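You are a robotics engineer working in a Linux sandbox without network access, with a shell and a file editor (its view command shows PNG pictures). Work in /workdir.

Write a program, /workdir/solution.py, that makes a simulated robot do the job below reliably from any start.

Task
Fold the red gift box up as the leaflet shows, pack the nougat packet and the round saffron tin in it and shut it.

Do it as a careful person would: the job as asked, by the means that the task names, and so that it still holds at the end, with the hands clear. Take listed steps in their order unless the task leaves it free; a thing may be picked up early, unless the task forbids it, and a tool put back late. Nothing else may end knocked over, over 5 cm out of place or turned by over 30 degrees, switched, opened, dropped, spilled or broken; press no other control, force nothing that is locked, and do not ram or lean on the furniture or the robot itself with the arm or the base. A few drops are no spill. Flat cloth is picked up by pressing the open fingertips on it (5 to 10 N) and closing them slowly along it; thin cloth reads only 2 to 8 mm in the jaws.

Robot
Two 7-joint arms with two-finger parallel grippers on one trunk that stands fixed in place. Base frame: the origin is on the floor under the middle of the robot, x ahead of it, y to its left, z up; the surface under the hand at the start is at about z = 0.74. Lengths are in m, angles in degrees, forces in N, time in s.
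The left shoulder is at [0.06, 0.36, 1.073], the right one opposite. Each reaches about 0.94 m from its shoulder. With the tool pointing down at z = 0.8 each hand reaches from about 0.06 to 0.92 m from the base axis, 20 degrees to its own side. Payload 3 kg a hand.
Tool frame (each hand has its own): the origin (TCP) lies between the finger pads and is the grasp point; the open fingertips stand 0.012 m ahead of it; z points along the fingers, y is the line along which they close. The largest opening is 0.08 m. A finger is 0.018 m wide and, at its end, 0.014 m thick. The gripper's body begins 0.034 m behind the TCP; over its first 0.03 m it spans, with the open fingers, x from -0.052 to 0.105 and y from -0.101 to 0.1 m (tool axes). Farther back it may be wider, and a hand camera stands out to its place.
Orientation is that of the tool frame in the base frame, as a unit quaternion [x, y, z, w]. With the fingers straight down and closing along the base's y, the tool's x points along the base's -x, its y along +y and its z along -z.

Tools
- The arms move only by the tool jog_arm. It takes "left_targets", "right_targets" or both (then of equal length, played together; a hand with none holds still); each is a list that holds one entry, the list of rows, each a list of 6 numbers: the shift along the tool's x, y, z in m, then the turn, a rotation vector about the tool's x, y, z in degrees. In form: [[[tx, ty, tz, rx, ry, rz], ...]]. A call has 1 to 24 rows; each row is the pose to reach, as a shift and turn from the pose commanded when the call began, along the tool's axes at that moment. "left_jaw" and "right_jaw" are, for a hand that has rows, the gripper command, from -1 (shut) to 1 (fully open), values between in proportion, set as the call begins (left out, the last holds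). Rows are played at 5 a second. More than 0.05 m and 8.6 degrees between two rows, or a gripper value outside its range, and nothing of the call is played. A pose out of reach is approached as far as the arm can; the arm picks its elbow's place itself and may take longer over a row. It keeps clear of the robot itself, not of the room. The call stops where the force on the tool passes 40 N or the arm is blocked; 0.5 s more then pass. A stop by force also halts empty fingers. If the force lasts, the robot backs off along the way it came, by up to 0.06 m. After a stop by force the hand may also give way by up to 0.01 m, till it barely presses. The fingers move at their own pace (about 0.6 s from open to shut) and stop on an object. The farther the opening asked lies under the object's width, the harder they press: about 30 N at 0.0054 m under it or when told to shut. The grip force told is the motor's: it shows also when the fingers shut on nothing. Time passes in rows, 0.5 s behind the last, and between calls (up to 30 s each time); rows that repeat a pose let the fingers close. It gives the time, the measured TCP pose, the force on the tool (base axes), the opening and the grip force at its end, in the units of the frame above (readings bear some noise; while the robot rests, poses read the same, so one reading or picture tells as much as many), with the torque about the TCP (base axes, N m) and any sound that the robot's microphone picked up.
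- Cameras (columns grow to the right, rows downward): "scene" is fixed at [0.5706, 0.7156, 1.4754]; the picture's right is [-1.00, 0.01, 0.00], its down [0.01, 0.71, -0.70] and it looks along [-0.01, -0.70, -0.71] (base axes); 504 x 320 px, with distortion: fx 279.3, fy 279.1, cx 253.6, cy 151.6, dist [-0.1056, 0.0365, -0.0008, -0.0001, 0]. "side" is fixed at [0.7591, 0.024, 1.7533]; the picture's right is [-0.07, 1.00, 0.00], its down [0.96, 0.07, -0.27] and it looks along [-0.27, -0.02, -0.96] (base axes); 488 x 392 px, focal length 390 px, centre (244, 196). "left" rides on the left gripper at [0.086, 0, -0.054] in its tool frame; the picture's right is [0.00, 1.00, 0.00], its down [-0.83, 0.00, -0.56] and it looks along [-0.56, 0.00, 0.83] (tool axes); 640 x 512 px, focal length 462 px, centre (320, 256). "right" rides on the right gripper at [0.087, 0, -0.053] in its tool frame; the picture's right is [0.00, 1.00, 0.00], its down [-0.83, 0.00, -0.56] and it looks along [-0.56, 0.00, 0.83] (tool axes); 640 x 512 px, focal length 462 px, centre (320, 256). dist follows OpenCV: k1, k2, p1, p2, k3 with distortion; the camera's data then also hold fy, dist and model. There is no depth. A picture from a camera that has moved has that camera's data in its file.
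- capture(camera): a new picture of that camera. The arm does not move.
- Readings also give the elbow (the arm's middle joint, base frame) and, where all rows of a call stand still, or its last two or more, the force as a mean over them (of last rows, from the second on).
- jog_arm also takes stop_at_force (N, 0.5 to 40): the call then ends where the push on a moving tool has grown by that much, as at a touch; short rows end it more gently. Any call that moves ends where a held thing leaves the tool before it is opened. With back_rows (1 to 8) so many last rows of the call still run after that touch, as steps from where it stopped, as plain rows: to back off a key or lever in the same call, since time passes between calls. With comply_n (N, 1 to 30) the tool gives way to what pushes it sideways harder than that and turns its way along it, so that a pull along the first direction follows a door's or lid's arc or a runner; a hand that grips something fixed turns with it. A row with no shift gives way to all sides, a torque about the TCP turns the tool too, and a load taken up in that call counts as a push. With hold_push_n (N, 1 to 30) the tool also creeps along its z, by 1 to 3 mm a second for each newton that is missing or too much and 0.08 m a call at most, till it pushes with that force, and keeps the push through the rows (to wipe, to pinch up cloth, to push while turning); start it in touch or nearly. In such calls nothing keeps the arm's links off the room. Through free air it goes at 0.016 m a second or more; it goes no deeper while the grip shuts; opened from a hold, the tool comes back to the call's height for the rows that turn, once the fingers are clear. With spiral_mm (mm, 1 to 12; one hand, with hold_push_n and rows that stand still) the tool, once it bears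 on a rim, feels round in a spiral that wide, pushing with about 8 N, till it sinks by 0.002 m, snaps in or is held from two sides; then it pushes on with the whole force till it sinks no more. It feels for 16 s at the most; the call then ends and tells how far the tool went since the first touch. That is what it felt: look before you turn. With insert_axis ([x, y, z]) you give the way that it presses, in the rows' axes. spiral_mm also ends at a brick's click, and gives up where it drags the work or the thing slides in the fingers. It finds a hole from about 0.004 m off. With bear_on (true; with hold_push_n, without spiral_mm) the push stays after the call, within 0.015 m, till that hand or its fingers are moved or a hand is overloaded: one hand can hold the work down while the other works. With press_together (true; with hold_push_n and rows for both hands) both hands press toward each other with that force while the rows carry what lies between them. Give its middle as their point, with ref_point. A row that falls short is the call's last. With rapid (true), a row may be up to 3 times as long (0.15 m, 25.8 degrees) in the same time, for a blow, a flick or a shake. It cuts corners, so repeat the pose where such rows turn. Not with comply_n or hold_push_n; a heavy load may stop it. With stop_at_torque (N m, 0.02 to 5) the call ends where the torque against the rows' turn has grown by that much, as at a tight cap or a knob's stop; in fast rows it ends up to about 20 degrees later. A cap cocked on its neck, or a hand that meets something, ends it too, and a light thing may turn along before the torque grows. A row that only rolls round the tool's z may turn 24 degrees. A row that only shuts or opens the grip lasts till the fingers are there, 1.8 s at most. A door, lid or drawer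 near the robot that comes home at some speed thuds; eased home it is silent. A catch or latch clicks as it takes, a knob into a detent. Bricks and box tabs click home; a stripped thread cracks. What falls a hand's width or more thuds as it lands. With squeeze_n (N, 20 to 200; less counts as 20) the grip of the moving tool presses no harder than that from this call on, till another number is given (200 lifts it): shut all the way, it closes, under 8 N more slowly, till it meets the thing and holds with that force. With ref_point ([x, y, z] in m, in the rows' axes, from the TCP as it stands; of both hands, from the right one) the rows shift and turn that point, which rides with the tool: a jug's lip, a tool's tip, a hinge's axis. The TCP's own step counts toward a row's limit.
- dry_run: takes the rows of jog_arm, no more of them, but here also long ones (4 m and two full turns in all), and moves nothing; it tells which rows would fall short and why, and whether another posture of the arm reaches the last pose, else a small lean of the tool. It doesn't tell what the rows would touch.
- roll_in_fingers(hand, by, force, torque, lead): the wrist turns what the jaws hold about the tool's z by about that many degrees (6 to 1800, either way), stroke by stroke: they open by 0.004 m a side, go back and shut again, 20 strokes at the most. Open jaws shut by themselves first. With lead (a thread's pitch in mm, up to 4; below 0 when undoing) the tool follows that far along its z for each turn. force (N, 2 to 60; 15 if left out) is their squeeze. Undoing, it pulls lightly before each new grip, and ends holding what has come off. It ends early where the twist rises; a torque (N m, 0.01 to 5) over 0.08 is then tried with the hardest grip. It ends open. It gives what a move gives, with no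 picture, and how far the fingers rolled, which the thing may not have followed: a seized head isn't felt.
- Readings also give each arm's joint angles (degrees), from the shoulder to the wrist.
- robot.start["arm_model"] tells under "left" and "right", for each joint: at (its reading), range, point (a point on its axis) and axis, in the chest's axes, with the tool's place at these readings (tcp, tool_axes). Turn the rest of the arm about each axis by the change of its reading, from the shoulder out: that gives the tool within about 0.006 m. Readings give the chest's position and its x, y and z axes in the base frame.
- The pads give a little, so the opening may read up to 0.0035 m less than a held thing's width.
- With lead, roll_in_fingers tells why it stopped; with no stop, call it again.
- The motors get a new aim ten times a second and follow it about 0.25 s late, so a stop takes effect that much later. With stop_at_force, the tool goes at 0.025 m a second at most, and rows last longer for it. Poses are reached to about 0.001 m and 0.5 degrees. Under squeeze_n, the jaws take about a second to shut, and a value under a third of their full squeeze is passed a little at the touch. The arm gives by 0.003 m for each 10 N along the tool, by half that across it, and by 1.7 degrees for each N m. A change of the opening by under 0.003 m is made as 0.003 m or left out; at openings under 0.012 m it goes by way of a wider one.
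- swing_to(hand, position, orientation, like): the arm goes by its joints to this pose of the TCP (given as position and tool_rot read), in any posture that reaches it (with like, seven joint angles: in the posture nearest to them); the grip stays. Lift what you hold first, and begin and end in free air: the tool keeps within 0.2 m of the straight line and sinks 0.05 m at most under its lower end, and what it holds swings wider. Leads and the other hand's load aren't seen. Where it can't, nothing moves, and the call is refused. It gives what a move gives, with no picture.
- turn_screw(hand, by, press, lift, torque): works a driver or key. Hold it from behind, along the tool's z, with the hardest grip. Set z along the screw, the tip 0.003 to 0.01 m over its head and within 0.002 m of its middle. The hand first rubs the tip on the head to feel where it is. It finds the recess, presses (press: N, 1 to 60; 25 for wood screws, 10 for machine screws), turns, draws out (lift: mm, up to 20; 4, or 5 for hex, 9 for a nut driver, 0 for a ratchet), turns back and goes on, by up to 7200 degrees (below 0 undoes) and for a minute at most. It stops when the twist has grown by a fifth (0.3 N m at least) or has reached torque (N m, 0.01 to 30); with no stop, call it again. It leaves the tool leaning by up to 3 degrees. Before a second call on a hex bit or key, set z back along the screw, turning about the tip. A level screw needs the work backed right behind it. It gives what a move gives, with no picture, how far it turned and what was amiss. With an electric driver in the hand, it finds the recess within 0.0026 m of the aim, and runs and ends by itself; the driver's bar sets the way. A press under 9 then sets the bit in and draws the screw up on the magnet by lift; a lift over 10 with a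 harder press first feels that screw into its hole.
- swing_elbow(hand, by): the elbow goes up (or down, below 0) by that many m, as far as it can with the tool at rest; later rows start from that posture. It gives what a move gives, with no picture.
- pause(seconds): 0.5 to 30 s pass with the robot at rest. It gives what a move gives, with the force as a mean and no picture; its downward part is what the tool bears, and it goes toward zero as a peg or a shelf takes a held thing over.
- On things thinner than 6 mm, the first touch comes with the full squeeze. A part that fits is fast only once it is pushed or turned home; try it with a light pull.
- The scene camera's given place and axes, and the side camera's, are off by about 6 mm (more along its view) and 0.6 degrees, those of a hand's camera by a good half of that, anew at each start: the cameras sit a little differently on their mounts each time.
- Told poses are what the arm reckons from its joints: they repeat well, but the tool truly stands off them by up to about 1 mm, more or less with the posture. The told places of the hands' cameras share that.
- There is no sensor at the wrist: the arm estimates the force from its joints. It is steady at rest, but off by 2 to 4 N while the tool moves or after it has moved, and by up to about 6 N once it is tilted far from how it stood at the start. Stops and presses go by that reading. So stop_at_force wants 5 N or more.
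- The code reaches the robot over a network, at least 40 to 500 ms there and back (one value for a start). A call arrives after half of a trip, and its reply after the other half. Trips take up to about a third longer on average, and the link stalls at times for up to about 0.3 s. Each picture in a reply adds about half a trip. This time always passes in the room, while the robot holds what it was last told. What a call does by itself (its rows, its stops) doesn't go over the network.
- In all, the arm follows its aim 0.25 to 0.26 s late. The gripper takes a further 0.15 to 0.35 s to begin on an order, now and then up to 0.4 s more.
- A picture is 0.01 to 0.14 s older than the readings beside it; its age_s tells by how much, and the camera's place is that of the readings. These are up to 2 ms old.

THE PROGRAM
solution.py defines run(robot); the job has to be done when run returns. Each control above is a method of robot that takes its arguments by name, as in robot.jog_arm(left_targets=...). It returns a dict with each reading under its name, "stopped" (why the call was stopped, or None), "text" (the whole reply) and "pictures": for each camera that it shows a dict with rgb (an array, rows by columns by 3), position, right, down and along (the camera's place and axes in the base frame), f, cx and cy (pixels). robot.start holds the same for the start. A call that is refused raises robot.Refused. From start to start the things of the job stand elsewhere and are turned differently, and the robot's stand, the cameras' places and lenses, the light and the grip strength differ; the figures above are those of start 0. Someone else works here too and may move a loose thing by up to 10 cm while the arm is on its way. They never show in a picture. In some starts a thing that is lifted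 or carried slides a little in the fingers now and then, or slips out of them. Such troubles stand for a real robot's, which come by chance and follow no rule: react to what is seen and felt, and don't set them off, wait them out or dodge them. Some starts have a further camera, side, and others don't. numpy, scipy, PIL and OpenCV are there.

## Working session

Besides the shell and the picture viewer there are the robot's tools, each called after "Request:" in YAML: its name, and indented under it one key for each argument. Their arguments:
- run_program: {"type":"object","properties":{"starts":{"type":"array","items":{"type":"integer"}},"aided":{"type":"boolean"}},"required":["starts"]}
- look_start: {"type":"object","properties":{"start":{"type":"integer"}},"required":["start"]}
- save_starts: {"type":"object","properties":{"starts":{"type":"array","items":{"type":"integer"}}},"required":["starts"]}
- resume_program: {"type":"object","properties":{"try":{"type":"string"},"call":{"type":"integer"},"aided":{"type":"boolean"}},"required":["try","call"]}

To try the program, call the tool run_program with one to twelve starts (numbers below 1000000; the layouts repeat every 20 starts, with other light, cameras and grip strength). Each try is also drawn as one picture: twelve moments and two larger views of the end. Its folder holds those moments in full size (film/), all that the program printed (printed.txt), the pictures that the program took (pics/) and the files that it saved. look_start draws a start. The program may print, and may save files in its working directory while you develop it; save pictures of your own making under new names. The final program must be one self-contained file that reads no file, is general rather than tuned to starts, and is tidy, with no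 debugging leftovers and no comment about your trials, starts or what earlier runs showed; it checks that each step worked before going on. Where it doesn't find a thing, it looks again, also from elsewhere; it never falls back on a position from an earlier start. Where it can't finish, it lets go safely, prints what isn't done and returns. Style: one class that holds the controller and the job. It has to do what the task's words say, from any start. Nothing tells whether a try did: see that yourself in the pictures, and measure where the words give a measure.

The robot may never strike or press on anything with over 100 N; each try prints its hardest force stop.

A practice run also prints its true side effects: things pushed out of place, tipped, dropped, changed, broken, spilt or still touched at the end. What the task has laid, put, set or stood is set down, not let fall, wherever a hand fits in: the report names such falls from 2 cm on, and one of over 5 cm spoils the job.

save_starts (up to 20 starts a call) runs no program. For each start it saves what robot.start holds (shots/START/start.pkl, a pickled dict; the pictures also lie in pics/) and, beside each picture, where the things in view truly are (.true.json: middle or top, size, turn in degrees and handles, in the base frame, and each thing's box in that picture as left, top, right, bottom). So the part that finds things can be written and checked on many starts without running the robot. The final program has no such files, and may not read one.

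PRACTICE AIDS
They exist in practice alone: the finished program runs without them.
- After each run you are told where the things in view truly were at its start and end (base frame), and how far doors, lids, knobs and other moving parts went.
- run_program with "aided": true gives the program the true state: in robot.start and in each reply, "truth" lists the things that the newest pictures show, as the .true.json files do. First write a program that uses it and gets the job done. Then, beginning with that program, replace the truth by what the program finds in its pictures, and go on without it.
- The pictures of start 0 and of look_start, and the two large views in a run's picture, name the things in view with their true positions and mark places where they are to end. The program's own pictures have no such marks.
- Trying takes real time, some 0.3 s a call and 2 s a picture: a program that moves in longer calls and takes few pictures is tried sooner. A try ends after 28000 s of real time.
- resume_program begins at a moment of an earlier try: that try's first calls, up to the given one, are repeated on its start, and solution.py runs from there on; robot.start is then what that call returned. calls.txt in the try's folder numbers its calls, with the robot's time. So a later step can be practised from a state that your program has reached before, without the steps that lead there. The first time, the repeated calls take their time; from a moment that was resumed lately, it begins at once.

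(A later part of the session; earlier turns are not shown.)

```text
truly, parts that move: red gift box left back ear turns from 90 (shut) to 0 (open) degrees: -0 at the start, -23.9 to 156.4 on the way, 89.5 at the end; red gift box left lid wing turns from 90 (shut) to 0 (open) degrees: -0 at the start, -0 to 162.8 on the way, 93.2 at the end; red gift box right inner wall turns from 90 (shut) to 0 (open) degrees: -0.1 at the start, -0.1 to 141.3 on the way, 90.9 at the end; red gift box left inner wall turns from 90 (shut) to 0 (open) degrees: -0 at the start, -0 to 140.1 on the way, 83.2 at the end; red gift box left wall top turns from 90 (shut) to 0 (open) degrees: -0 at the start, -0.4 to 96.8 on the way, 96.1 at the end; red gift box left outer wall turns from 90 (shut) to 0 (open) degrees: 0 at the start, -0.7 to 90.4 on the way, 89.6 at the end; red gift box right wall top turns from 90 (shut) to 0 (open) degrees: -0.2 at the start, -0.4 to 89.4 on the way, 88.5 at the end; red gift box lid turns from 90 (shut) to 0 (open) degrees: 0.1 at the start, -25.1 to 91.5 on the way, 91.5 at the end
The box is folded, packed and shut.

start 424: the program ran to its end; ended at 847 s after 471 calls; force stops 1, the hardest at 40 N; side effects: none; picture: runs/131_start424/film.png
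truly, at the start (base frame, m): red gift box middle [0.469, 0.129, 0.741], turned -33.0 degrees; nougat packet middle [0.623, -0.387, 0.759], turned -169.0 degrees; red gift box inside top [0.471, 0.132, 0.742], turned -33.0 degrees; round saffron tin middle [0.598, -0.293, 0.758], turned -157.0 degrees; gift board middle [0.611, -0.343, 0.744], turned -165.0 degrees; red gift box right outer wall middle [0.567, 0.065, 0.741], turned to -0.0 degrees (shut 90.0, open 0.0); red gift box back wall middle [0.516, 0.202, 0.741], turned to -0.0 degrees (shut 90.0, open 0.0); red gift box right back ear middle [0.606, 0.142, 0.741], turned to 0.0 degrees (shut 90.0, open 0.0); red gift box right wall top middle [0.595, 0.047, 0.741], turned to 0.0 degrees (shut 90.0, open 0.0); red gift box front wall middle [0.422, 0.056, 0.741], turned to 0.0 degrees (shut 90.0, open 0.0); red gift box right front ear middle [0.514, -0.002, 0.741], turned to -0.0 degrees (shut 90.0, open 0.0); red gift box right inner wall middle [0.623, 0.029, 0.741], turned to 0.0 degrees (shut 90.0, open 0.0); red gift box lid middle [0.563, 0.274, 0.741], turned to 0.0 degrees (shut 90.0, open 0.0); red gift box right lid wing middle [0.648, 0.22, 0.741], turned to 0.0 degrees (shut 90.0, open 0.0); red gift box left outer wall middle [0.371, 0.192, 0.741], turned to -0.0 degrees (shut 90.0, open 0.0); red gift box left back ear middle [0.425, 0.259, 0.741], turned to 0.0 degrees (shut 90.0, open 0.0)
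truly, at the end (base frame, m): red gift box middle [0.487, 0.218, 0.741], turned -89.0 degrees; nougat packet middle [0.493, 0.248, 0.752], turned -179.0 degrees; red gift box inside top [0.491, 0.218, 0.742], turned -89.0 degrees; round saffron tin middle [0.486, 0.189, 0.751], turned -156.0 degrees; red gift box left wall top middle [0.486, 0.302, 0.803], turned to 96.6 degrees (shut 90.0, open 0.0); red gift box right wall top middle [0.489, 0.134, 0.803], turned to 89.6 degrees (shut 90.0, open 0.0); red gift box left lid wing middle [0.486, 0.294, 0.778], turned to 92.2 degrees (shut 90.0, open 0.0); red gift box left outer wall middle [0.486, 0.304, 0.772], turned to 89.6 degrees (shut 90.0, open 0.0); red gift box left front ear middle [0.454, 0.301, 0.771], turned to 89.5 degrees (shut 90.0, open 0.0); red gift box left inner wall middle [0.486, 0.299, 0.772], turned to 82.7 degrees (shut 90.0, open 0.0); red gift box lid middle [0.487, 0.218, 0.801], turned to 91.4 degrees (shut 90.0, open 0.0); red gift box right front ear middle [0.457, 0.134, 0.771], turned to 89.5 degrees (shut 90.0, open 0.0); red gift box left back ear middle [0.516, 0.302, 0.77], turned to 89.5 degrees (shut 90.0, open 0.0); red gift box right lid wing middle [0.488, 0.141, 0.778], turned to 92.0 degrees (shut 90.0, open 0.0); red gift box right outer wall middle [0.489, 0.132, 0.772], turned to 89.6 degrees (shut 90.0, open 0.0); red gift box right inner wall middle [0.488, 0.137, 0.773], turned to 89.8 degrees (shut 90.0, open 0.0)
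truly, parts that move: red gift box right outer wall turns from 90 (shut) to 0 (open) degrees: -0 at the start, -0.5 to 90.5 on the way, 89.6 at the end; red gift box back wall turns from 90 (shut) to 0 (open) degrees: -0 at the start, -0 to 150.5 on the way, 90.8 at the end; red gift box right back ear turns from 90 (shut) to 0 (open) degrees: 0 at the start, -23.8 to 154.7 on the way, 89.5 at the end; red gift box right wall top turns from 90 (shut) to 0 (open) degrees: 0 at the start, -0.6 to 90.6 on the way, 89.6 at the end; red gift box front wall turns from 90 (shut) to 0 (open) degrees: 0 at the start, 0 to 146 on the way, 89.4 at the end; red gift box right front ear turns from 90 (shut) to 0 (open) degrees: -0 at the start, -18.9 to 163.1 on the way, 89.5 at the end; red gift box right inner wall turns from 90 (shut) to 0 (open) degrees: 0 at the start, 0 to 140.5 on the way, 89.8 at the end; red gift box lid turns from 90 (shut) to 0 (open) degrees: 0 at the start, -25.9 to 91.5 on the way, 91.4 at the end
The box is folded, packed and shut.
```

View /workdir/runs/131_start421/film.png

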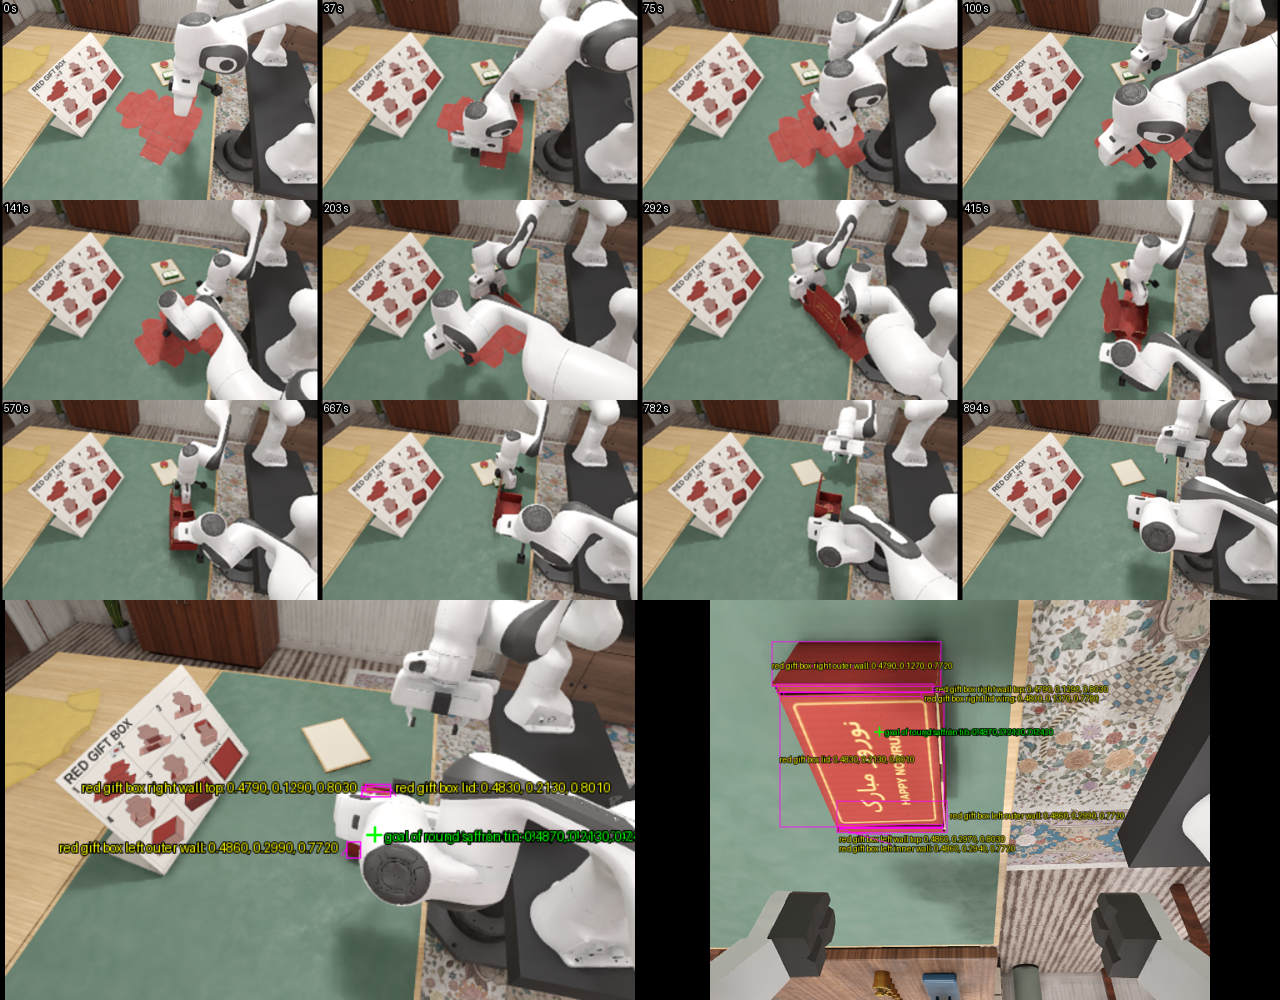

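```bash
cd /workdir; for s in 412 413 414 415 416 417 418 419 421 422 423 424; do echo "== $s: clicks $(grep -ci click runs/131_start$s/calls.txt)"; cat runs/131_start$s/printed.txt; done; ls runs/131_start421; head -5 runs/131_start421/calls.txt
```

```text
== 412: clicks 0
The box is folded, packed and shut.
== 413: clicks 0
The box is folded, packed and shut.
== 414: clicks 0
The box is folded, packed and shut.
== 415: clicks 0
The box is folded, packed and shut.
== 416: clicks 0
The box is folded, packed and shut.
== 417: clicks 0
The box is folded, packed and shut.
== 418: clicks 0
The box is folded, packed and shut.
== 419: clicks 0
The box is folded, packed and shut.
== 421: clicks 0
The box is folded, packed and shut.
== 422: clicks 0
The box is folded, packed and shut.
== 423: clicks 0
The box is folded, packed and shut.
== 424: clicks 0
The box is folded, packed and shut.
calls.txt
film
film.png
pics
printed.txt
solution.py
1 1.3 s pause
2 1.3 s capture
3 1.5 s capture
4 1.6 s capture
5 4.0 s jog_arm
```

```bash
cd /workdir; sed -n 1,480p solution.py
```

```text
"""Folds the red gift box, packs the nougat packet and the saffron tin in it and shuts it.

Lengths are in mm, angles in degrees, heights above the table. The box frame has its origin under
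the middle of the box's base, x toward the right side wall and y toward the lid. A side of the box
and the hand that works there share one name, LEFT or RIGHT, which is also the sign of its x.
A place is (x, y, yaw) in the base frame, a pose is (position, rotation matrix) in the base frame.
"""
import re
from collections import namedtuple
from contextlib import suppress
from functools import partial

import cv2
import numpy as np
from scipy.ndimage import binary_opening, map_coordinates
from scipy.optimize import least_squares
from scipy.spatial.transform import Rotation

LEFT, RIGHT = -1, 1
NAME = {LEFT: "left", RIGHT: "right"}
TABLE = np.array([0, 0, 740])
MAT_TINT = (-0.23, -0.08)  # log of the mat's red and blue over its green
DOWN = (0, 0, -1)
SHOULDER = {LEFT: (60, 360), RIGHT: (60, -360)}

TIP = 12            # fingertips ahead of the TCP
THICK = 14          # a fingertip along the closing line
HALF_FINGER = 10.5  # half a fingertip across it

# Places where both arms reach the box well, and a posture for each arm to start folding from.
FOR_LONG_WALLS = (450, 238, -38)
FOR_EARS = (555, 275, -85)
FOR_RIGHT_WALL = (500, 315, -78)
FOR_PACKING = (490, 210, -90)
OFF_THE_GIFTS = (435, 298, -90)
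POSTURE = {LEFT: (93, -63, -85, 136, -65, 76, 90), RIGHT: (28, 25, 20, 110, -15, 46, -85)}

# The gift board lies to the right of this y. The leaflet is looked for on this grid of the table.
RIGHT_LIMIT = 70
AHEAD, ACROSS = np.arange(600, 801, 5), np.arange(40, 600, 5)
# The outermost points of an upright hand, and of the hands at work on the long walls and the ears.
AROUND_HAND = np.array([(108, 0, 50), (-108, 0, 50), (0, 108, 46), (0, -108, 46)])
AROUND_LONG_WALLS = ((286, 22, 8), (15, 406, 54))
AROUND_EARS = ((286, 22, 8), (215, 162, 50), (180, 162, 50), (-180, 162, 50))

# The flat blank: right half of its outline, anticlockwise from the front wall's notch.
CARD = 2
HALF_OUTLINE = ((0, -106.5), (11, -118), (84.5, -118), (111, -115), (135.5, -101), (135.5, -58),
                (149.5, -57), (149.5, -54), (213.8, -51.5), (213.8, 51.5), (149.5, 54), (149.5, 57),
                (135.5, 58), (135.5, 101), (111, 115), (84.5, 116.5), (80.5, 120), (91.5, 123.5),
                (103.5, 131), (115, 142.5), (132, 167), (132, 204.5), (78.5, 224), (73.8, 231),
                (73.8, 264.5), (67.5, 279.5), (53, 285))
OUTLINE = np.array(HALF_OUTLINE + tuple((-x, y) for x, y in HALF_OUTLINE[:0:-1]))
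# A strip along the foot of the finished box, at its front and right.
FOOT = np.array([(-87, -57), (87, -57), (87, 57), (67, 57), (67, -37), (-87, -37)])
# Pairs of inner corners of the blank, as spots for the left and the right fingertips.
CAGES = (((-146.5, 72), (146.5, -72)), ((-85, 242), (146.5, -73)), ((-146.5, -72), (146.5, 72)),
         ((-146.5, -73), (85, 242)), ((-126, 129), (126, 129)))
CAGES += tuple(cage[::-1] for cage in CAGES)


class Trouble(Exception):
    """A step did not go as it should."""


class Stopped(Trouble):
    """A hand has met something that stopped it."""


class Slipped(Trouble):
    """What was carried has left the fingers."""


def cos_sin(angle):
    return np.cos(np.radians(angle)), np.sin(np.radians(angle))


def turned(axis, angle):
    return Rotation.from_rotvec(np.multiply(axis, angle), degrees=True).as_matrix()


def about_x(angle):
    return turned((1, 0, 0), angle)


def about_y(angle):
    return turned((0, 1, 0), angle)


def about_z(angle):
    return turned((0, 0, 1), angle)


def wrapped(angle):
    return (angle + 180) % 360 - 180


def fingers_down(camera, lean=0, roll=0):
    """Hand with its camera toward an azimuth, its body leaning toward the camera's side."""
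    return about_z(camera) @ np.diag([1.0, -1, -1]) @ about_y(-lean) @ about_x(roll)


def mirrored(side, camera, lean=0):
    """fingers_down as given for the right side, or its mirror image on the left."""
    return fingers_down(camera if side == RIGHT else 180 - camera, lean)


def to_base(place, points):
    return np.asarray(points, float) @ about_z(place[2]).T + (place[0], place[1], 0)


def to_frame(place, points):
    return (np.asarray(points, float) - (place[0], place[1], 0)) @ about_z(place[2])


def at_height(points, z):
    points = np.asarray(points, float)
    return np.concatenate([points, np.full(points.shape[:-1] + (1,), float(z))], axis=-1)


def grid(xs, ys, zs):
    """Points at all combinations of these coordinates, each a number or a sequence."""
    return np.stack(np.meshgrid(xs, ys, zs, indexing="ij"), axis=-1).astype(float)


def edge_samples(polygon):
    """Rows (x, y, normal x, normal y) along the sides of an anticlockwise polygon."""
    samples = []
    for a, b in zip(polygon, np.roll(polygon, -1, axis=0)):
        length = np.linalg.norm(b - a)
        along = (b - a) / length
        samples += [(*(a + s * along), along[1], -along[0]) for s in np.arange(7, length - 6, 4)]
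    return np.array(samples)


# Edges that stand out against the mat: of the blank but for its white tabs, of its side panels
# alone, and of the foot of the finished box at its front and right.
BLANK_EDGES = np.array([e for e in edge_samples(OUTLINE) if abs(e[0]) < 213 or abs(e[1]) < 16])
PANEL_EDGES = BLANK_EDGES[np.abs(BLANK_EDGES[:, 0]) > 150]
FOOT_EDGES = np.array([e for e in edge_samples(FOOT) if e[2] > e[3]])


def nougat_print(along, across):
    """1 on the green strips of the packet's top, -1 on the white label between them."""
    return (np.abs(along) < 42) * ((np.abs(np.abs(across) - 21.7) < 2.8) * 1 - (np.abs(across) < 18))


def tin_print(along, across):
    """-1 on the gold ring of the tin's lid, 1 on the red on both sides of it."""
    off = np.abs(np.hypot(along, across) - 21.1)
    return (np.abs(off - 2.1) < 0.6) * 1 - (off < 0.6)


# A gift is known by the print on its top. The hand takes it off_middle toward the front wall and
# lets it go over its slot in the box, as low as the gripper's body can get between the walls.
Gift = namedtuple("Gift", "name width height tint pattern contrast yaws off_middle slot roll tips_z")
NOUGAT = Gift("nougat packet", 50, 20, "greenness", nougat_print, 0.1, range(90, 270, 3),
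              10, (-31, 5), 6, 16)
TIN = Gift("saffron tin", 51, 18, "redness", tin_print, 0.22, (180,),
           0, (29, -3), -3, 25.5)
BOARD = 9


class GiftBoxJob:
    """The controller of both arms and the job that they do."""

    def __init__(self, robot):
        self.robot = robot
        self.reading = robot.start
        self.aim = {hand: self.measured(hand) for hand in NAME}
        self.mount_error = {}
        self.cast = {}
        self.box = None
        self.leaflet = None
        self.on_panel = None
        self.clicks = 0

    # ---- Moving ----

    def measured(self, hand):
        position = np.array(self.reading[NAME[hand] + "_position"]) * 1000 - TABLE
        return position, Rotation.from_quat(self.reading[NAME[hand] + "_tool_rot"]).as_matrix()

    def force(self, hand):
        """Force on a hand along the box's axes."""
        return np.array(self.reading[NAME[hand] + "_force"]) @ about_z(self.box[2])

    def opening(self, hand):
        return self.reading[NAME[hand] + "_grip_width"] * 1000

    def pose(self, point, rotation, tool_point=(0, 0, TIP), frame=None):
        """Pose that puts a point of the tool at a point of the box frame, or of another frame."""
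        frame = self.box if frame is None else frame
        position = np.array(point, float) - rotation @ np.array(tool_point, float)
        return to_base(frame, position), about_z(frame[2]) @ rotation

    def touching(self, point, rotation, toward):
        """Pose that puts the edge of the shut fingertips that leads along toward at a point."""
        lead = np.clip(6 * rotation.T @ toward, -1, 1)
        return self.pose(point, rotation, (HALF_FINGER * lead[0], THICK * lead[1], TIP))

    def shifted(self, hand, shift):
        """The hand's present aim, shifted along the box's axes."""
        position, rotation = self.aim[hand]
        return position + about_z(self.box[2]) @ shift, rotation

    def rows_through(self, ways, step, turn):
        """Cuts each hand's way into as many rows as the longest needs."""
        rows = {hand: [] for hand in ways}
        starts = {hand: self.aim[hand] for hand in ways}
        for goals in zip(*ways.values()):
            goals = dict(zip(ways, goals))
            shifts = {h: goals[h][0] - starts[h][0] for h in ways}
            spins = {h: Rotation.from_matrix(starts[h][1].T @ goals[h][1]).as_rotvec(degrees=True)
                     for h in ways}
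            size = max(max(np.linalg.norm(shifts[h]) / step, np.linalg.norm(spins[h]) / turn)
                       for h in ways)
            count = max(1, int(np.ceil(size - 1e-6)))
            for share in np.arange(1, count + 1) / count:
                for h in ways:
                    rows[h].append((starts[h][0] + share * shifts[h],
                                    starts[h][1] @ turned(spins[h], share)))
            starts = goals
        return rows

    def order(self, control, busy, **arguments):
        """Runs a control of the robot and tells why it stopped, if it did.

        A stop takes the pressure off a hand that was holding the box, so that hand presses again.
        """
        self.reading = control(**arguments)
        self.clicks += self.reading["text"].count("click")
        stop = self.reading["stopped"]
        if stop:
            meant, self.aim = self.aim, {hand: self.measured(hand) for hand in NAME}
            for idle in NAME.keys() - busy:
                if np.linalg.norm(meant[idle][0] - self.aim[idle][0]) > 1.5:
                    self.go(idle, meant[idle], step=1.5, jolts=0)
        return stop

    def move(self, ways, step=40, turn=8, jaw=None, carrying=False, jolts=1, **options):
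        """Takes hands through their poses; step and turn are the most that one row may cover.

        Card that slides between the jaws or snaps past a finger stops a call too. The move goes on
        after the first, unless something is carried, and after the second so many jolts.
        """
        rows = self.rows_through(ways, step, turn)
        while any(rows.values()):
            call = dict(options)
            for hand, poses in rows.items():
                position, rotation = self.aim[hand]
                call[NAME[hand] + "_targets"] = [[
                    ((p - position) @ rotation / 1000).tolist()
                    + Rotation.from_matrix(rotation.T @ r).as_rotvec(degrees=True).tolist()
                    for p, r in poses[:24]]]
                if jaw is not None:
                    call[NAME[hand] + "_jaw"] = float(np.clip(jaw / 40 - 1, -1, 1))
            stop = self.order(self.robot.jog_arm, rows.keys(), **call)
            if not stop:
                self.aim.update({hand: poses[:24][-1] for hand, poses in rows.items()})
                rows = {hand: poses[24:] for hand, poses in rows.items()}
                if "out of reach" in self.reading["text"]:
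                    self.aim.update({hand: self.measured(hand) for hand in rows})
                    raise Trouble("a pose is out of reach")
                continue
            row = re.search(r"row (\d+)", stop)
            played = int(row.group(1)) if row else 1
            if "left the tool" in stop:
                if carrying:
                    raise Slipped(stop)
            elif jolts and not carrying and "stop_at_force" not in options:
                jolts, played = jolts - 1, played - 1
            else:
                raise Stopped(stop)
            rows = self.rows_through({hand: poses[played:] for hand, poses in rows.items()}, step, turn)

    def go(self, hand, *poses, **options):
        self.move({hand: poses}, **options)

    def set_jaw(self, hand, jaw, rows=3, **options):
        self.go(hand, *[self.aim[hand]] * rows, jaw=jaw, **options)

    def wait(self, seconds):
        self.order(self.robot.pause, (), seconds=seconds)

    def swing(self, hand, pose, posture=None):
        """Goes to a pose by the joints, which also makes it the pose that later rows start from."""
        like = list(posture or self.reading[NAME[hand] + "_joint angles"])
        for _ in range(2):
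            stop = self.order(self.robot.swing_to, {hand}, hand=NAME[hand], like=like,
                              position=((pose[0] + TABLE) / 1000).tolist(),
                              orientation=Rotation.from_matrix(pose[1]).as_quat().tolist())
            if not stop:
                self.aim[hand] = pose
                return
        raise Stopped(stop)

    def set_elbow(self, hand):
        """Brings the elbow to the height at which the wrist has room for the folds."""
        for _ in range(2):
            rise = float((1.21 if hand == LEFT else 1.25) - self.reading[NAME[hand] + "_elbow"][2])
            if abs(rise) < 0.015 or not self.order(self.robot.swing_elbow, {hand}, hand=NAME[hand], by=rise):
                return

    def press(self, hand, pose_at, newtons):
        """Lowers a hand from just above a surface till it bears on it with about that force."""
        free, depth = self.force(hand)[2], 4
        for _ in range(5):
            self.go(hand, pose_at(-depth), step=1.5)
            missing = newtons - (self.force(hand)[2] - free)
            if missing < 2.5:
                return
            depth += min(6, missing / 2.3)
        raise Trouble("nothing to press on")

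    def feel_mat(self, hand, pose):
        """Touches the mat from just above a pose on it; returns how far above that pose it is free."""
        with suppress(Stopped):
            self.go(hand, (pose[0] - (0, 0, 1.5), pose[1]), step=1.2, jolts=0)
        return self.measured(hand)[0][2] - pose[0][2] + 0.3

    def rise(self, hand, z, **options):
        """Takes a hand straight up to at least this height."""
        position, rotation = self.aim[hand]
        self.go(hand, (at_height(position[:2], max(z, position[2])), rotation), step=25, **options)

    def insist(self, hand, act, worked, complaint):
        """Has a hand do something till the check after it says that it has worked."""
        for _ in range(3):
            try:
                act()
            except Stopped:
                self.rise(hand, 120)
            if worked():
                return
        raise Trouble(complaint)

    # ---- Seeing ----

    def as_view(self, camera, picture):
        """A picture with its camera's data, and where it shows red card and green mat.

        The camera's colour cast, as the mat shows it, is taken out first.
        """
        def is_mat(red, blue):
            return (red < -0.03) & (red + blue < -0.14)

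        rgb = cv2.GaussianBlur(picture["rgb"].astype(np.float32), (0, 0), 0.8) + 8
        tint = np.log(rgb[..., ::2] / rgb[..., 1:2])
        mat = is_mat(tint[..., 0], tint[..., 1])
        if mat.mean() > 0.2:
            self.cast[camera] = np.median(tint[mat], axis=0) - MAT_TINT
        red, blue = (tint - self.cast.get(camera, 0)).transpose(2, 0, 1)
        return dict(picture, camera=camera, smooth=rgb, card=red > 0.42, mat=is_mat(red, blue),
                    redness=red, greenness=np.maximum(-np.maximum(red, blue), 0),
                    position=np.array(picture["position"]) * 1000 - TABLE,
                    axes=np.array([picture["right"], picture["down"], picture["along"]]).T)

    def look(self, *cameras):
        """Views of the given hands or fixed cameras, taken once the arms have come to rest."""
        self.wait(0.7)
        views = []
        for camera in cameras:
            name = NAME.get(camera, camera)
            picture = self.robot.capture(camera=name)["pictures"][name]
            views.append(self.as_view(name, picture))
        return views

    def optics(self, view, errors=None):
        """The camera's place and axes, put right by what is known of its mount's error."""
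        error = (self.mount_error if errors is None else errors).get(view["camera"], np.zeros(6))
        return view["position"] + view["axes"] @ error[:3], view["axes"] @ turned(error[3:], 1)

    def project(self, view, points):
        """Pixels of points in the base frame; far outside the picture where out of view."""
        position, axes = self.optics(view)
        x, y, depth = np.moveaxis((points - position) @ axes, -1, 0)
        x, y = x / np.maximum(depth, 1e-3), y / np.maximum(depth, 1e-3)
        r2 = np.minimum(x * x + y * y, 2)
        k1, k2 = view.get("dist", (0, 0))[:2]
        scale = 1 + k1 * r2 + k2 * r2 * r2
        return np.stack([view["cx"] + view["f"] * x * scale,
                         view["cy"] + view.get("fy", view["f"]) * y * scale], axis=-1)

    def on_plane(self, view, pixels, z, errors=None):
        """Points at height z that a hand's camera shows at these pixels."""
        position, axes = self.optics(view, errors)
        rays = at_height((pixels - (view["cx"], view["cy"])) / view["f"], 1) @ axes.T
        return position + rays * (z - position[2]) / rays[..., 2:]

    def sample(self, view, image, points, outside=0.0):
        column, row = np.moveaxis(self.project(view, points) - 0.5, -1, 0)
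        return map_coordinates(image.astype(np.float32), [row, column], order=1, cval=outside)

    def search(self, views, outline, border, yaws):
        """How well card fills an outline on the table with mat along its border, and where best."""
        def cells(points, yaw):
            return (to_base((reach, reach, yaw), at_height(points, 0))[:, :2] / cell).round().astype(np.int32)

        cell, reach = 5, 320
        xs, ys = np.arange(0, 1100, cell), np.arange(-600, 900, cell)
        table = at_height(np.stack(np.meshgrid(xs, ys), axis=-1), CARD)
        evidence = np.clip(sum(self.sample(v, v["card"] * 1.0 - v["mat"], table) for v in views), -1, 1)
        best = (-np.inf, None)
        for yaw in yaws:
            shape = np.zeros((2 * reach // cell + 1,) * 2, np.float32)
            cv2.polylines(shape, [cells(border, yaw)], False, -1, 9)
            cv2.fillPoly(shape, [cells(outline, yaw)], 1)
            score = cv2.matchTemplate(evidence, shape, cv2.TM_CCORR) / np.abs(shape).sum()
            row, column = np.unravel_index(score.argmax(), score.shape)
            if score.max() > best[0]:
                best = (score.max(), (xs[column] + reach, ys[row] + reach, yaw))
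        return best

    def find_edges(self, view, points, normals, z, reach):
        """Pixels where card gives way to mat, within reach of the expected edge points."""
        offsets = np.linspace(-reach, reach, 33)
        lines = to_base(self.box, at_height(points[:, None] + normals[:, None] * offsets[:, None], z))
        card, mat = (self.sample(view, view[kind], lines) for kind in ("card", "mat"))
        pixels = np.linalg.norm(np.diff(self.project(view, lines[:, [0, -1]]), axis=1)[:, 0], axis=1)
        unclear = (1 - card - mat).mean(axis=1)
        clear = (card[:, :3].min(axis=1) > 0.9) & (mat[:, -3:].min(axis=1) > 0.9) \
            & (unclear * pixels < 4 + pixels / reach)
        redness = self.sample(view, view["smooth"][..., 0] - view["smooth"][..., 1], lines[clear])
        inner, outer = redness[:, :3].mean(axis=1), redness[:, -3:].mean(axis=1)
        share = (redness > (inner + outer)[:, None] / 2).mean(axis=1)
        edges = points[clear] + normals[clear] * (2 * share[:, None] - 1) * reach
        return clear, self.project(view, to_base(self.box, at_height(edges, z)))

    def fit_box(self, views, edges, z=CARD, reaches=(14, 7, 4), calibrate=False):
        """Moves the box's place onto the edges in view; returns how many edge points agree.

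        With calibrate, the views of one camera from several sides also give its mount's error.
        """
        points, normals = edges[:, :2], edges[:, 2:]
        cameras = sorted({view["camera"] for view in views}) if calibrate else []
        spread = np.tile([2.5, 2.5, 2.5, 0.3, 0.3, 0.3], len(cameras))
        before = np.array(self.box, float)

        def errors_of(unknowns):
            return dict(self.mount_error, **dict(zip(cameras, unknowns[3:].reshape(-1, 6))))

        def misfit(unknowns, found):
            gaps = [((to_frame(unknowns[:3], self.on_plane(view, pixels, z, errors_of(unknowns)))
                      [:, :2] - points[clear]) * normals[clear]).sum(axis=1)
                    for view, (clear, pixels) in zip(views, found)]
            return np.concatenate([(unknowns[:3] - before) / 20, unknowns[3:] / spread] + gaps)

        unknowns = np.concatenate([before] + [self.mount_error.get(c, np.zeros(6)) for c in cameras])
        for reach in reaches:
            found = [self.find_edges(view, points, normals, z, reach) for view in views]
            fit = least_squares(misfit, unknowns, args=(found,), loss="soft_l1", f_scale=1.0)
            unknowns = fit.x
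            self.box, self.mount_error = tuple(unknowns[:3]), errors_of(unknowns)
        return int((np.abs(fit.fun[len(unknowns):]) < (1.5 if self.mount_error else 4)).sum())

    def scan(self, views, edges):
        """The place around the box's where most of these edges have card inside and mat outside."""
        steps = np.arange(-110, 111, 5)
        origins = grid(self.box[0] + steps, self.box[1] + steps, CARD).reshape(-1, 1, 3)
        found = []
        for yaw in self.box[2] + np.arange(-24, 25, 2):
            inner, outer = (origins + at_height(edges[:, :2] + gap * edges[:, 2:], 0) @ about_z(-yaw)
                            for gap in (-6, 6))
            score = sum(self.sample(view, view["card"], inner) * self.sample(view, view["mat"], outer)
                        for view in views).sum(axis=1)
            found.append((score.max(), (*origins[score.argmax(), 0, :2], yaw)))
        return max(found)[1]

    def refit(self, edges=PANEL_EDGES):
        """Corrects the box's place by what the hands see, if that is enough; returns their views.

        The box is also looked for farther off, where it has to fit clearly better.
        """
        views = self.look(LEFT, RIGHT)
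        needed, best = 15, self.box
        for place in (self.box, self.scan(views, edges[::1 + len(edges) // 50])):
            self.box = place
            agreeing = self.fit_box(views, edges, reaches=(12, 6, 3))
            if agreeing >= needed:
```

Request:
run_program:
  starts: [425,426,428,429,430,500,503,507,511,515,517,519]

```text
start 425: the program ran to its end; ended at 899 s after 528 calls; force stops 0; side effects: none; picture: runs/132_start425/film.png
truly, at the start (base frame, m): red gift box middle [0.458, 0.129, 0.741], turned -120.0 degrees; nougat packet middle [0.509, -0.336, 0.759], turned 123.0 degrees; red gift box inside top [0.461, 0.127, 0.742], turned -120.0 degrees; round saffron tin middle [0.586, -0.277, 0.758], turned 135.0 degrees; red gift box back wall middle [0.533, 0.085, 0.741], turned to -0.0 degrees (shut 90.0, open 0.0); red gift box left outer wall middle [0.516, 0.23, 0.741], turned to -0.0 degrees (shut 90.0, open 0.0); red gift box left back ear middle [0.586, 0.18, 0.741], turned to 0.0 degrees (shut 90.0, open 0.0); red gift box left wall top middle [0.533, 0.259, 0.741], turned to 0.0 degrees (shut 90.0, open 0.0); red gift box front wall middle [0.383, 0.172, 0.741], turned to 0.0 degrees (shut 90.0, open 0.0); red gift box left front ear middle [0.438, 0.265, 0.741], turned to -0.0 degrees (shut 90.0, open 0.0); red gift box lid middle [0.608, 0.043, 0.741], turned to -0.0 degrees (shut 90.0, open 0.0); red gift box left inner wall middle [0.549, 0.288, 0.741], turned to 0.0 degrees (shut 90.0, open 0.0); red gift box left lid wing middle [0.659, 0.129, 0.741], turned to 0.0 degrees (shut 90.0, open 0.0); red gift box right back ear middle [0.478, -0.008, 0.741], turned to 0.0 degrees (shut 90.0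, open 0.0); red gift box right outer wall middle [0.4, 0.027, 0.741], turned to -0.0 degrees (shut 90.0, open 0.0); gift board middle [0.544, -0.309, 0.744], turned 127.0 degrees
truly, at the end (base frame, m): red gift box middle [0.486, 0.223, 0.741], turned -89.0 degrees; nougat packet middle [0.492, 0.253, 0.752], turned -178.0 degrees; red gift box inside top [0.49, 0.223, 0.742], turned -89.0 degrees; round saffron tin middle [0.489, 0.192, 0.751], turned 137.0 degrees; red gift box left wall top middle [0.486, 0.307, 0.803], turned to 90.7 degrees (shut 90.0, open 0.0); red gift box right wall top middle [0.487, 0.139, 0.803], turned to 89.5 degrees (shut 90.0, open 0.0); red gift box left lid wing middle [0.486, 0.3, 0.778], turned to 90.6 degrees (shut 90.0, open 0.0); red gift box left outer wall middle [0.486, 0.309, 0.772], turned to 89.6 degrees (shut 90.0, open 0.0); red gift box lid middle [0.487, 0.223, 0.801], turned to 91.2 degrees (shut 90.0, open 0.0); red gift box left inner wall middle [0.486, 0.304, 0.772], turned to 88.6 degrees (shut 90.0, open 0.0); red gift box left front ear middle [0.454, 0.306, 0.771], turned to 89.5 degrees (shut 90.0, open 0.0); red gift box right front ear middle [0.456, 0.139, 0.771], turned to 89.5 degrees (shut 90.0, open 0.0); red gift box left back ear middle [0.516, 0.307, 0.77], turned to 89.5 degrees (shut 90.0, open 0.0); red gift box right lid wing middle [0.487, 0.147, 0.778], turned to 93.3 degrees (shut 90.0, open 0.0); red gift box right outer wall middle [0.487, 0.137, 0.772], turned to 89.6 degrees (shut 90.0, open 0.0); red gift box right inner wall middle [0.487, 0.142, 0.773], turned to 89.8 degrees (shut 90.0, open 0.0)
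truly, parts that move: red gift box back wall turns from 90 (shut) to 0 (open) degrees: -0 at the start, -0 to 150.6 on the way, 91 at the end; red gift box left outer wall turns from 90 (shut) to 0 (open) degrees: -0 at the start, -0.6 to 90.5 on the way, 89.6 at the end; red gift box left back ear turns from 90 (shut) to 0 (open) degrees: 0 at the start, -24.3 to 156.5 on the way, 89.5 at the end; red gift box left wall top turns from 90 (shut) to 0 (open) degrees: 0 at the start, -0.4 to 91.8 on the way, 90.7 at the end; red gift box front wall turns from 90 (shut) to 0 (open) degrees: 0 at the start, 0 to 146.6 on the way, 89.4 at the end; red gift box left front ear turns from 90 (shut) to 0 (open) degrees: -0 at the start, -20.5 to 163.3 on the way, 89.5 at the end; red gift box lid turns from 90 (shut) to 0 (open) degrees: -0 at the start, -23.1 to 91.5 on the way, 91.2 at the end; red gift box left inner wall turns from 90 (shut) to 0 (open) degrees: 0 at the start, 0 to 140.2 on the way, 88.6 at the end
The box is folded, packed and shut.

start 426: the program ran to its end; ended at 955 s after 506 calls; force stops 0; side effects: none; picture: runs/132_start426/film.png
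truly, at the start (base frame, m): red gift box middle [0.495, 0.1, 0.741], turned -81.0 degrees; nougat packet middle [0.489, -0.337, 0.759], turned -150.0 degrees; red gift box inside top [0.499, 0.101, 0.742], turned -81.0 degrees; round saffron tin middle [0.435, -0.257, 0.758], turned -138.0 degrees; gift board middle [0.464, -0.3, 0.744], turned -146.0 degrees; red gift box left back ear middle [0.561, 0.221, 0.741], turned to 0.0 degrees (shut 90.0, open 0.0); red gift box left lid wing middle [0.65, 0.228, 0.741], turned to 0.0 degrees (shut 90.0, open 0.0); red gift box left outer wall middle [0.476, 0.215, 0.741], turned to -0.0 degrees (shut 90.0, open 0.0); red gift box left wall top middle [0.47, 0.248, 0.741], turned to 0.0 degrees (shut 90.0, open 0.0); red gift box back wall middle [0.581, 0.114, 0.741], turned to -0.0 degrees (shut 90.0, open 0.0); red gift box left inner wall middle [0.465, 0.281, 0.741], turned to 0.0 degrees (shut 90.0, open 0.0); red gift box lid middle [0.665, 0.128, 0.741], turned to -0.0 degrees (shut 90.0, open 0.0); red gift box right inner wall middle [0.525, -0.081, 0.741], turned to 0.0 degrees (shut 90.0, open 0.0); red gift box right wall top middle [0.519, -0.048, 0.741], turned to 0.0 degrees (shut 90.0, open 0.0); red gift box left front ear middle [0.393, 0.193, 0.741], turned to -0.0 degrees (shut 90.0, open 0.0); red gift box tuck flap middle [0.747, 0.142, 0.741], turned to -0.0 degrees (shut 90.0, open 0.0)
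truly, at the end (base frame, m): red gift box middle [0.485, 0.213, 0.741], turned -91.0 degrees; nougat packet middle [0.49, 0.244, 0.752], turned 179.0 degrees; red gift box inside top [0.489, 0.213, 0.742], turned -91.0 degrees; round saffron tin middle [0.482, 0.185, 0.751], turned -139.0 degrees; red gift box left wall top middle [0.486, 0.296, 0.803], turned to 96.3 degrees (shut 90.0, open 0.0); red gift box right wall top middle [0.484, 0.129, 0.803], turned to 88.8 degrees (shut 90.0, open 0.0); red gift box left lid wing middle [0.486, 0.289, 0.778], turned to 93.3 degrees (shut 90.0, open 0.0); red gift box left outer wall middle [0.486, 0.299, 0.772], turned to 89.6 degrees (shut 90.0, open 0.0); red gift box left front ear middle [0.454, 0.297, 0.771], turned to 89.5 degrees (shut 90.0, open 0.0); red gift box left inner wall middle [0.486, 0.293, 0.772], turned to 83.0 degrees (shut 90.0, open 0.0); red gift box lid middle [0.485, 0.213, 0.801], turned to 91.4 degrees (shut 90.0, open 0.0); red gift box right front ear middle [0.452, 0.129, 0.771], turned to 89.5 degrees (shut 90.0, open 0.0); red gift box right lid wing middle [0.484, 0.136, 0.778], turned to 93.3 degrees (shut 90.0, open 0.0); red gift box left back ear middle [0.517, 0.296, 0.77], turned to 89.5 degrees (shut 90.0, open 0.0); red gift box right outer wall middle [0.484, 0.127, 0.772], turned to 89.6 degrees (shut 90.0, open 0.0); red gift box right inner wall middle [0.484, 0.132, 0.773], turned to 90.5 degrees (shut 90.0, open 0.0)
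truly, parts that move: red gift box left back ear turns from 90 (shut) to 0 (open) degrees: 0 at the start, -23.9 to 156.5 on the way, 89.5 at the end; red gift box left lid wing turns from 90 (shut) to 0 (open) degrees: 0 at the start, 0 to 161 on the way, 93.3 at the end; red gift box left outer wall turns from 90 (shut) to 0 (open) degrees: -0 at the start, -0.6 to 90.4 on the way, 89.6 at the end; red gift box left wall top turns from 90 (shut) to 0 (open) degrees: 0 at the start, -0.4 to 96.8 on the way, 96.3 at the end; red gift box back wall turns from 90 (shut) to 0 (open) degrees: -0 at the start, -0 to 150.5 on the way, 90.7 at the end; red gift box left inner wall turns from 90 (shut) to 0 (open) degrees: 0 at the start, 0 to 140.2 on the way, 83 at the end; red gift box lid turns from 90 (shut) to 0 (open) degrees: -0 at the start, -26.1 to 91.5 on the way, 91.4 at the end; red gift box right inner wall turns from 90 (shut) to 0 (open) degrees: 0 at the start, 0 to 140.3 on the way, 90.5 at the end
The box is folded, packed and shut.

start 428: the program ran to its end; ended at 911 s after 546 calls; force stops 2, the hardest at 40 N; side effects: none; picture: runs/132_start428/film.png
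truly, at the start (base frame, m): red gift box middle [0.465, 0.233, 0.741], turned -112.0 degrees; nougat packet middle [0.464, -0.085, 0.759], turned 62.0 degrees; red gift box inside top [0.469, 0.231, 0.742], turned -112.0 degrees; round saffron tin middle [0.552, -0.125, 0.758], turned 74.0 degrees; red gift box left wall top middle [0.521, 0.372, 0.741], turned to 0.0 degrees (shut 90.0, open 0.0); red gift box left inner wall middle [0.533, 0.403, 0.741], turned to 0.0 degrees (shut 90.0, open 0.0); red gift box left outer wall middle [0.509, 0.341, 0.741], turned to -0.0 degrees (shut 90.0, open 0.0); red gift box left front ear middle [0.426, 0.365, 0.741], turned to -0.0 degrees (shut 90.0, open 0.0); red gift box left back ear middle [0.584, 0.301, 0.741], turned to 0.0 degrees (shut 90.0, open 0.0); gift board middle [0.505, -0.103, 0.744], turned 66.0 degrees; red gift box front wall middle [0.384, 0.265, 0.741], turned to 0.0 degrees (shut 90.0, open 0.0); red gift box back wall middle [0.546, 0.2, 0.741], turned to -0.0 degrees (shut 90.0, open 0.0); red gift box left lid wing middle [0.664, 0.261, 0.741], turned to 0.0 degrees (shut 90.0, open 0.0); red gift box lid middle [0.625, 0.168, 0.741], turned to -0.0 degrees (shut 90.0, open 0.0); red gift box right lid wing middle [0.589, 0.074, 0.741], turned to 0.0 degrees (shut 90.0, open 0.0); red gift box right outer wall middle [0.421, 0.124, 0.741], turned to -0.0 degrees (shut 90.0, open 0.0)
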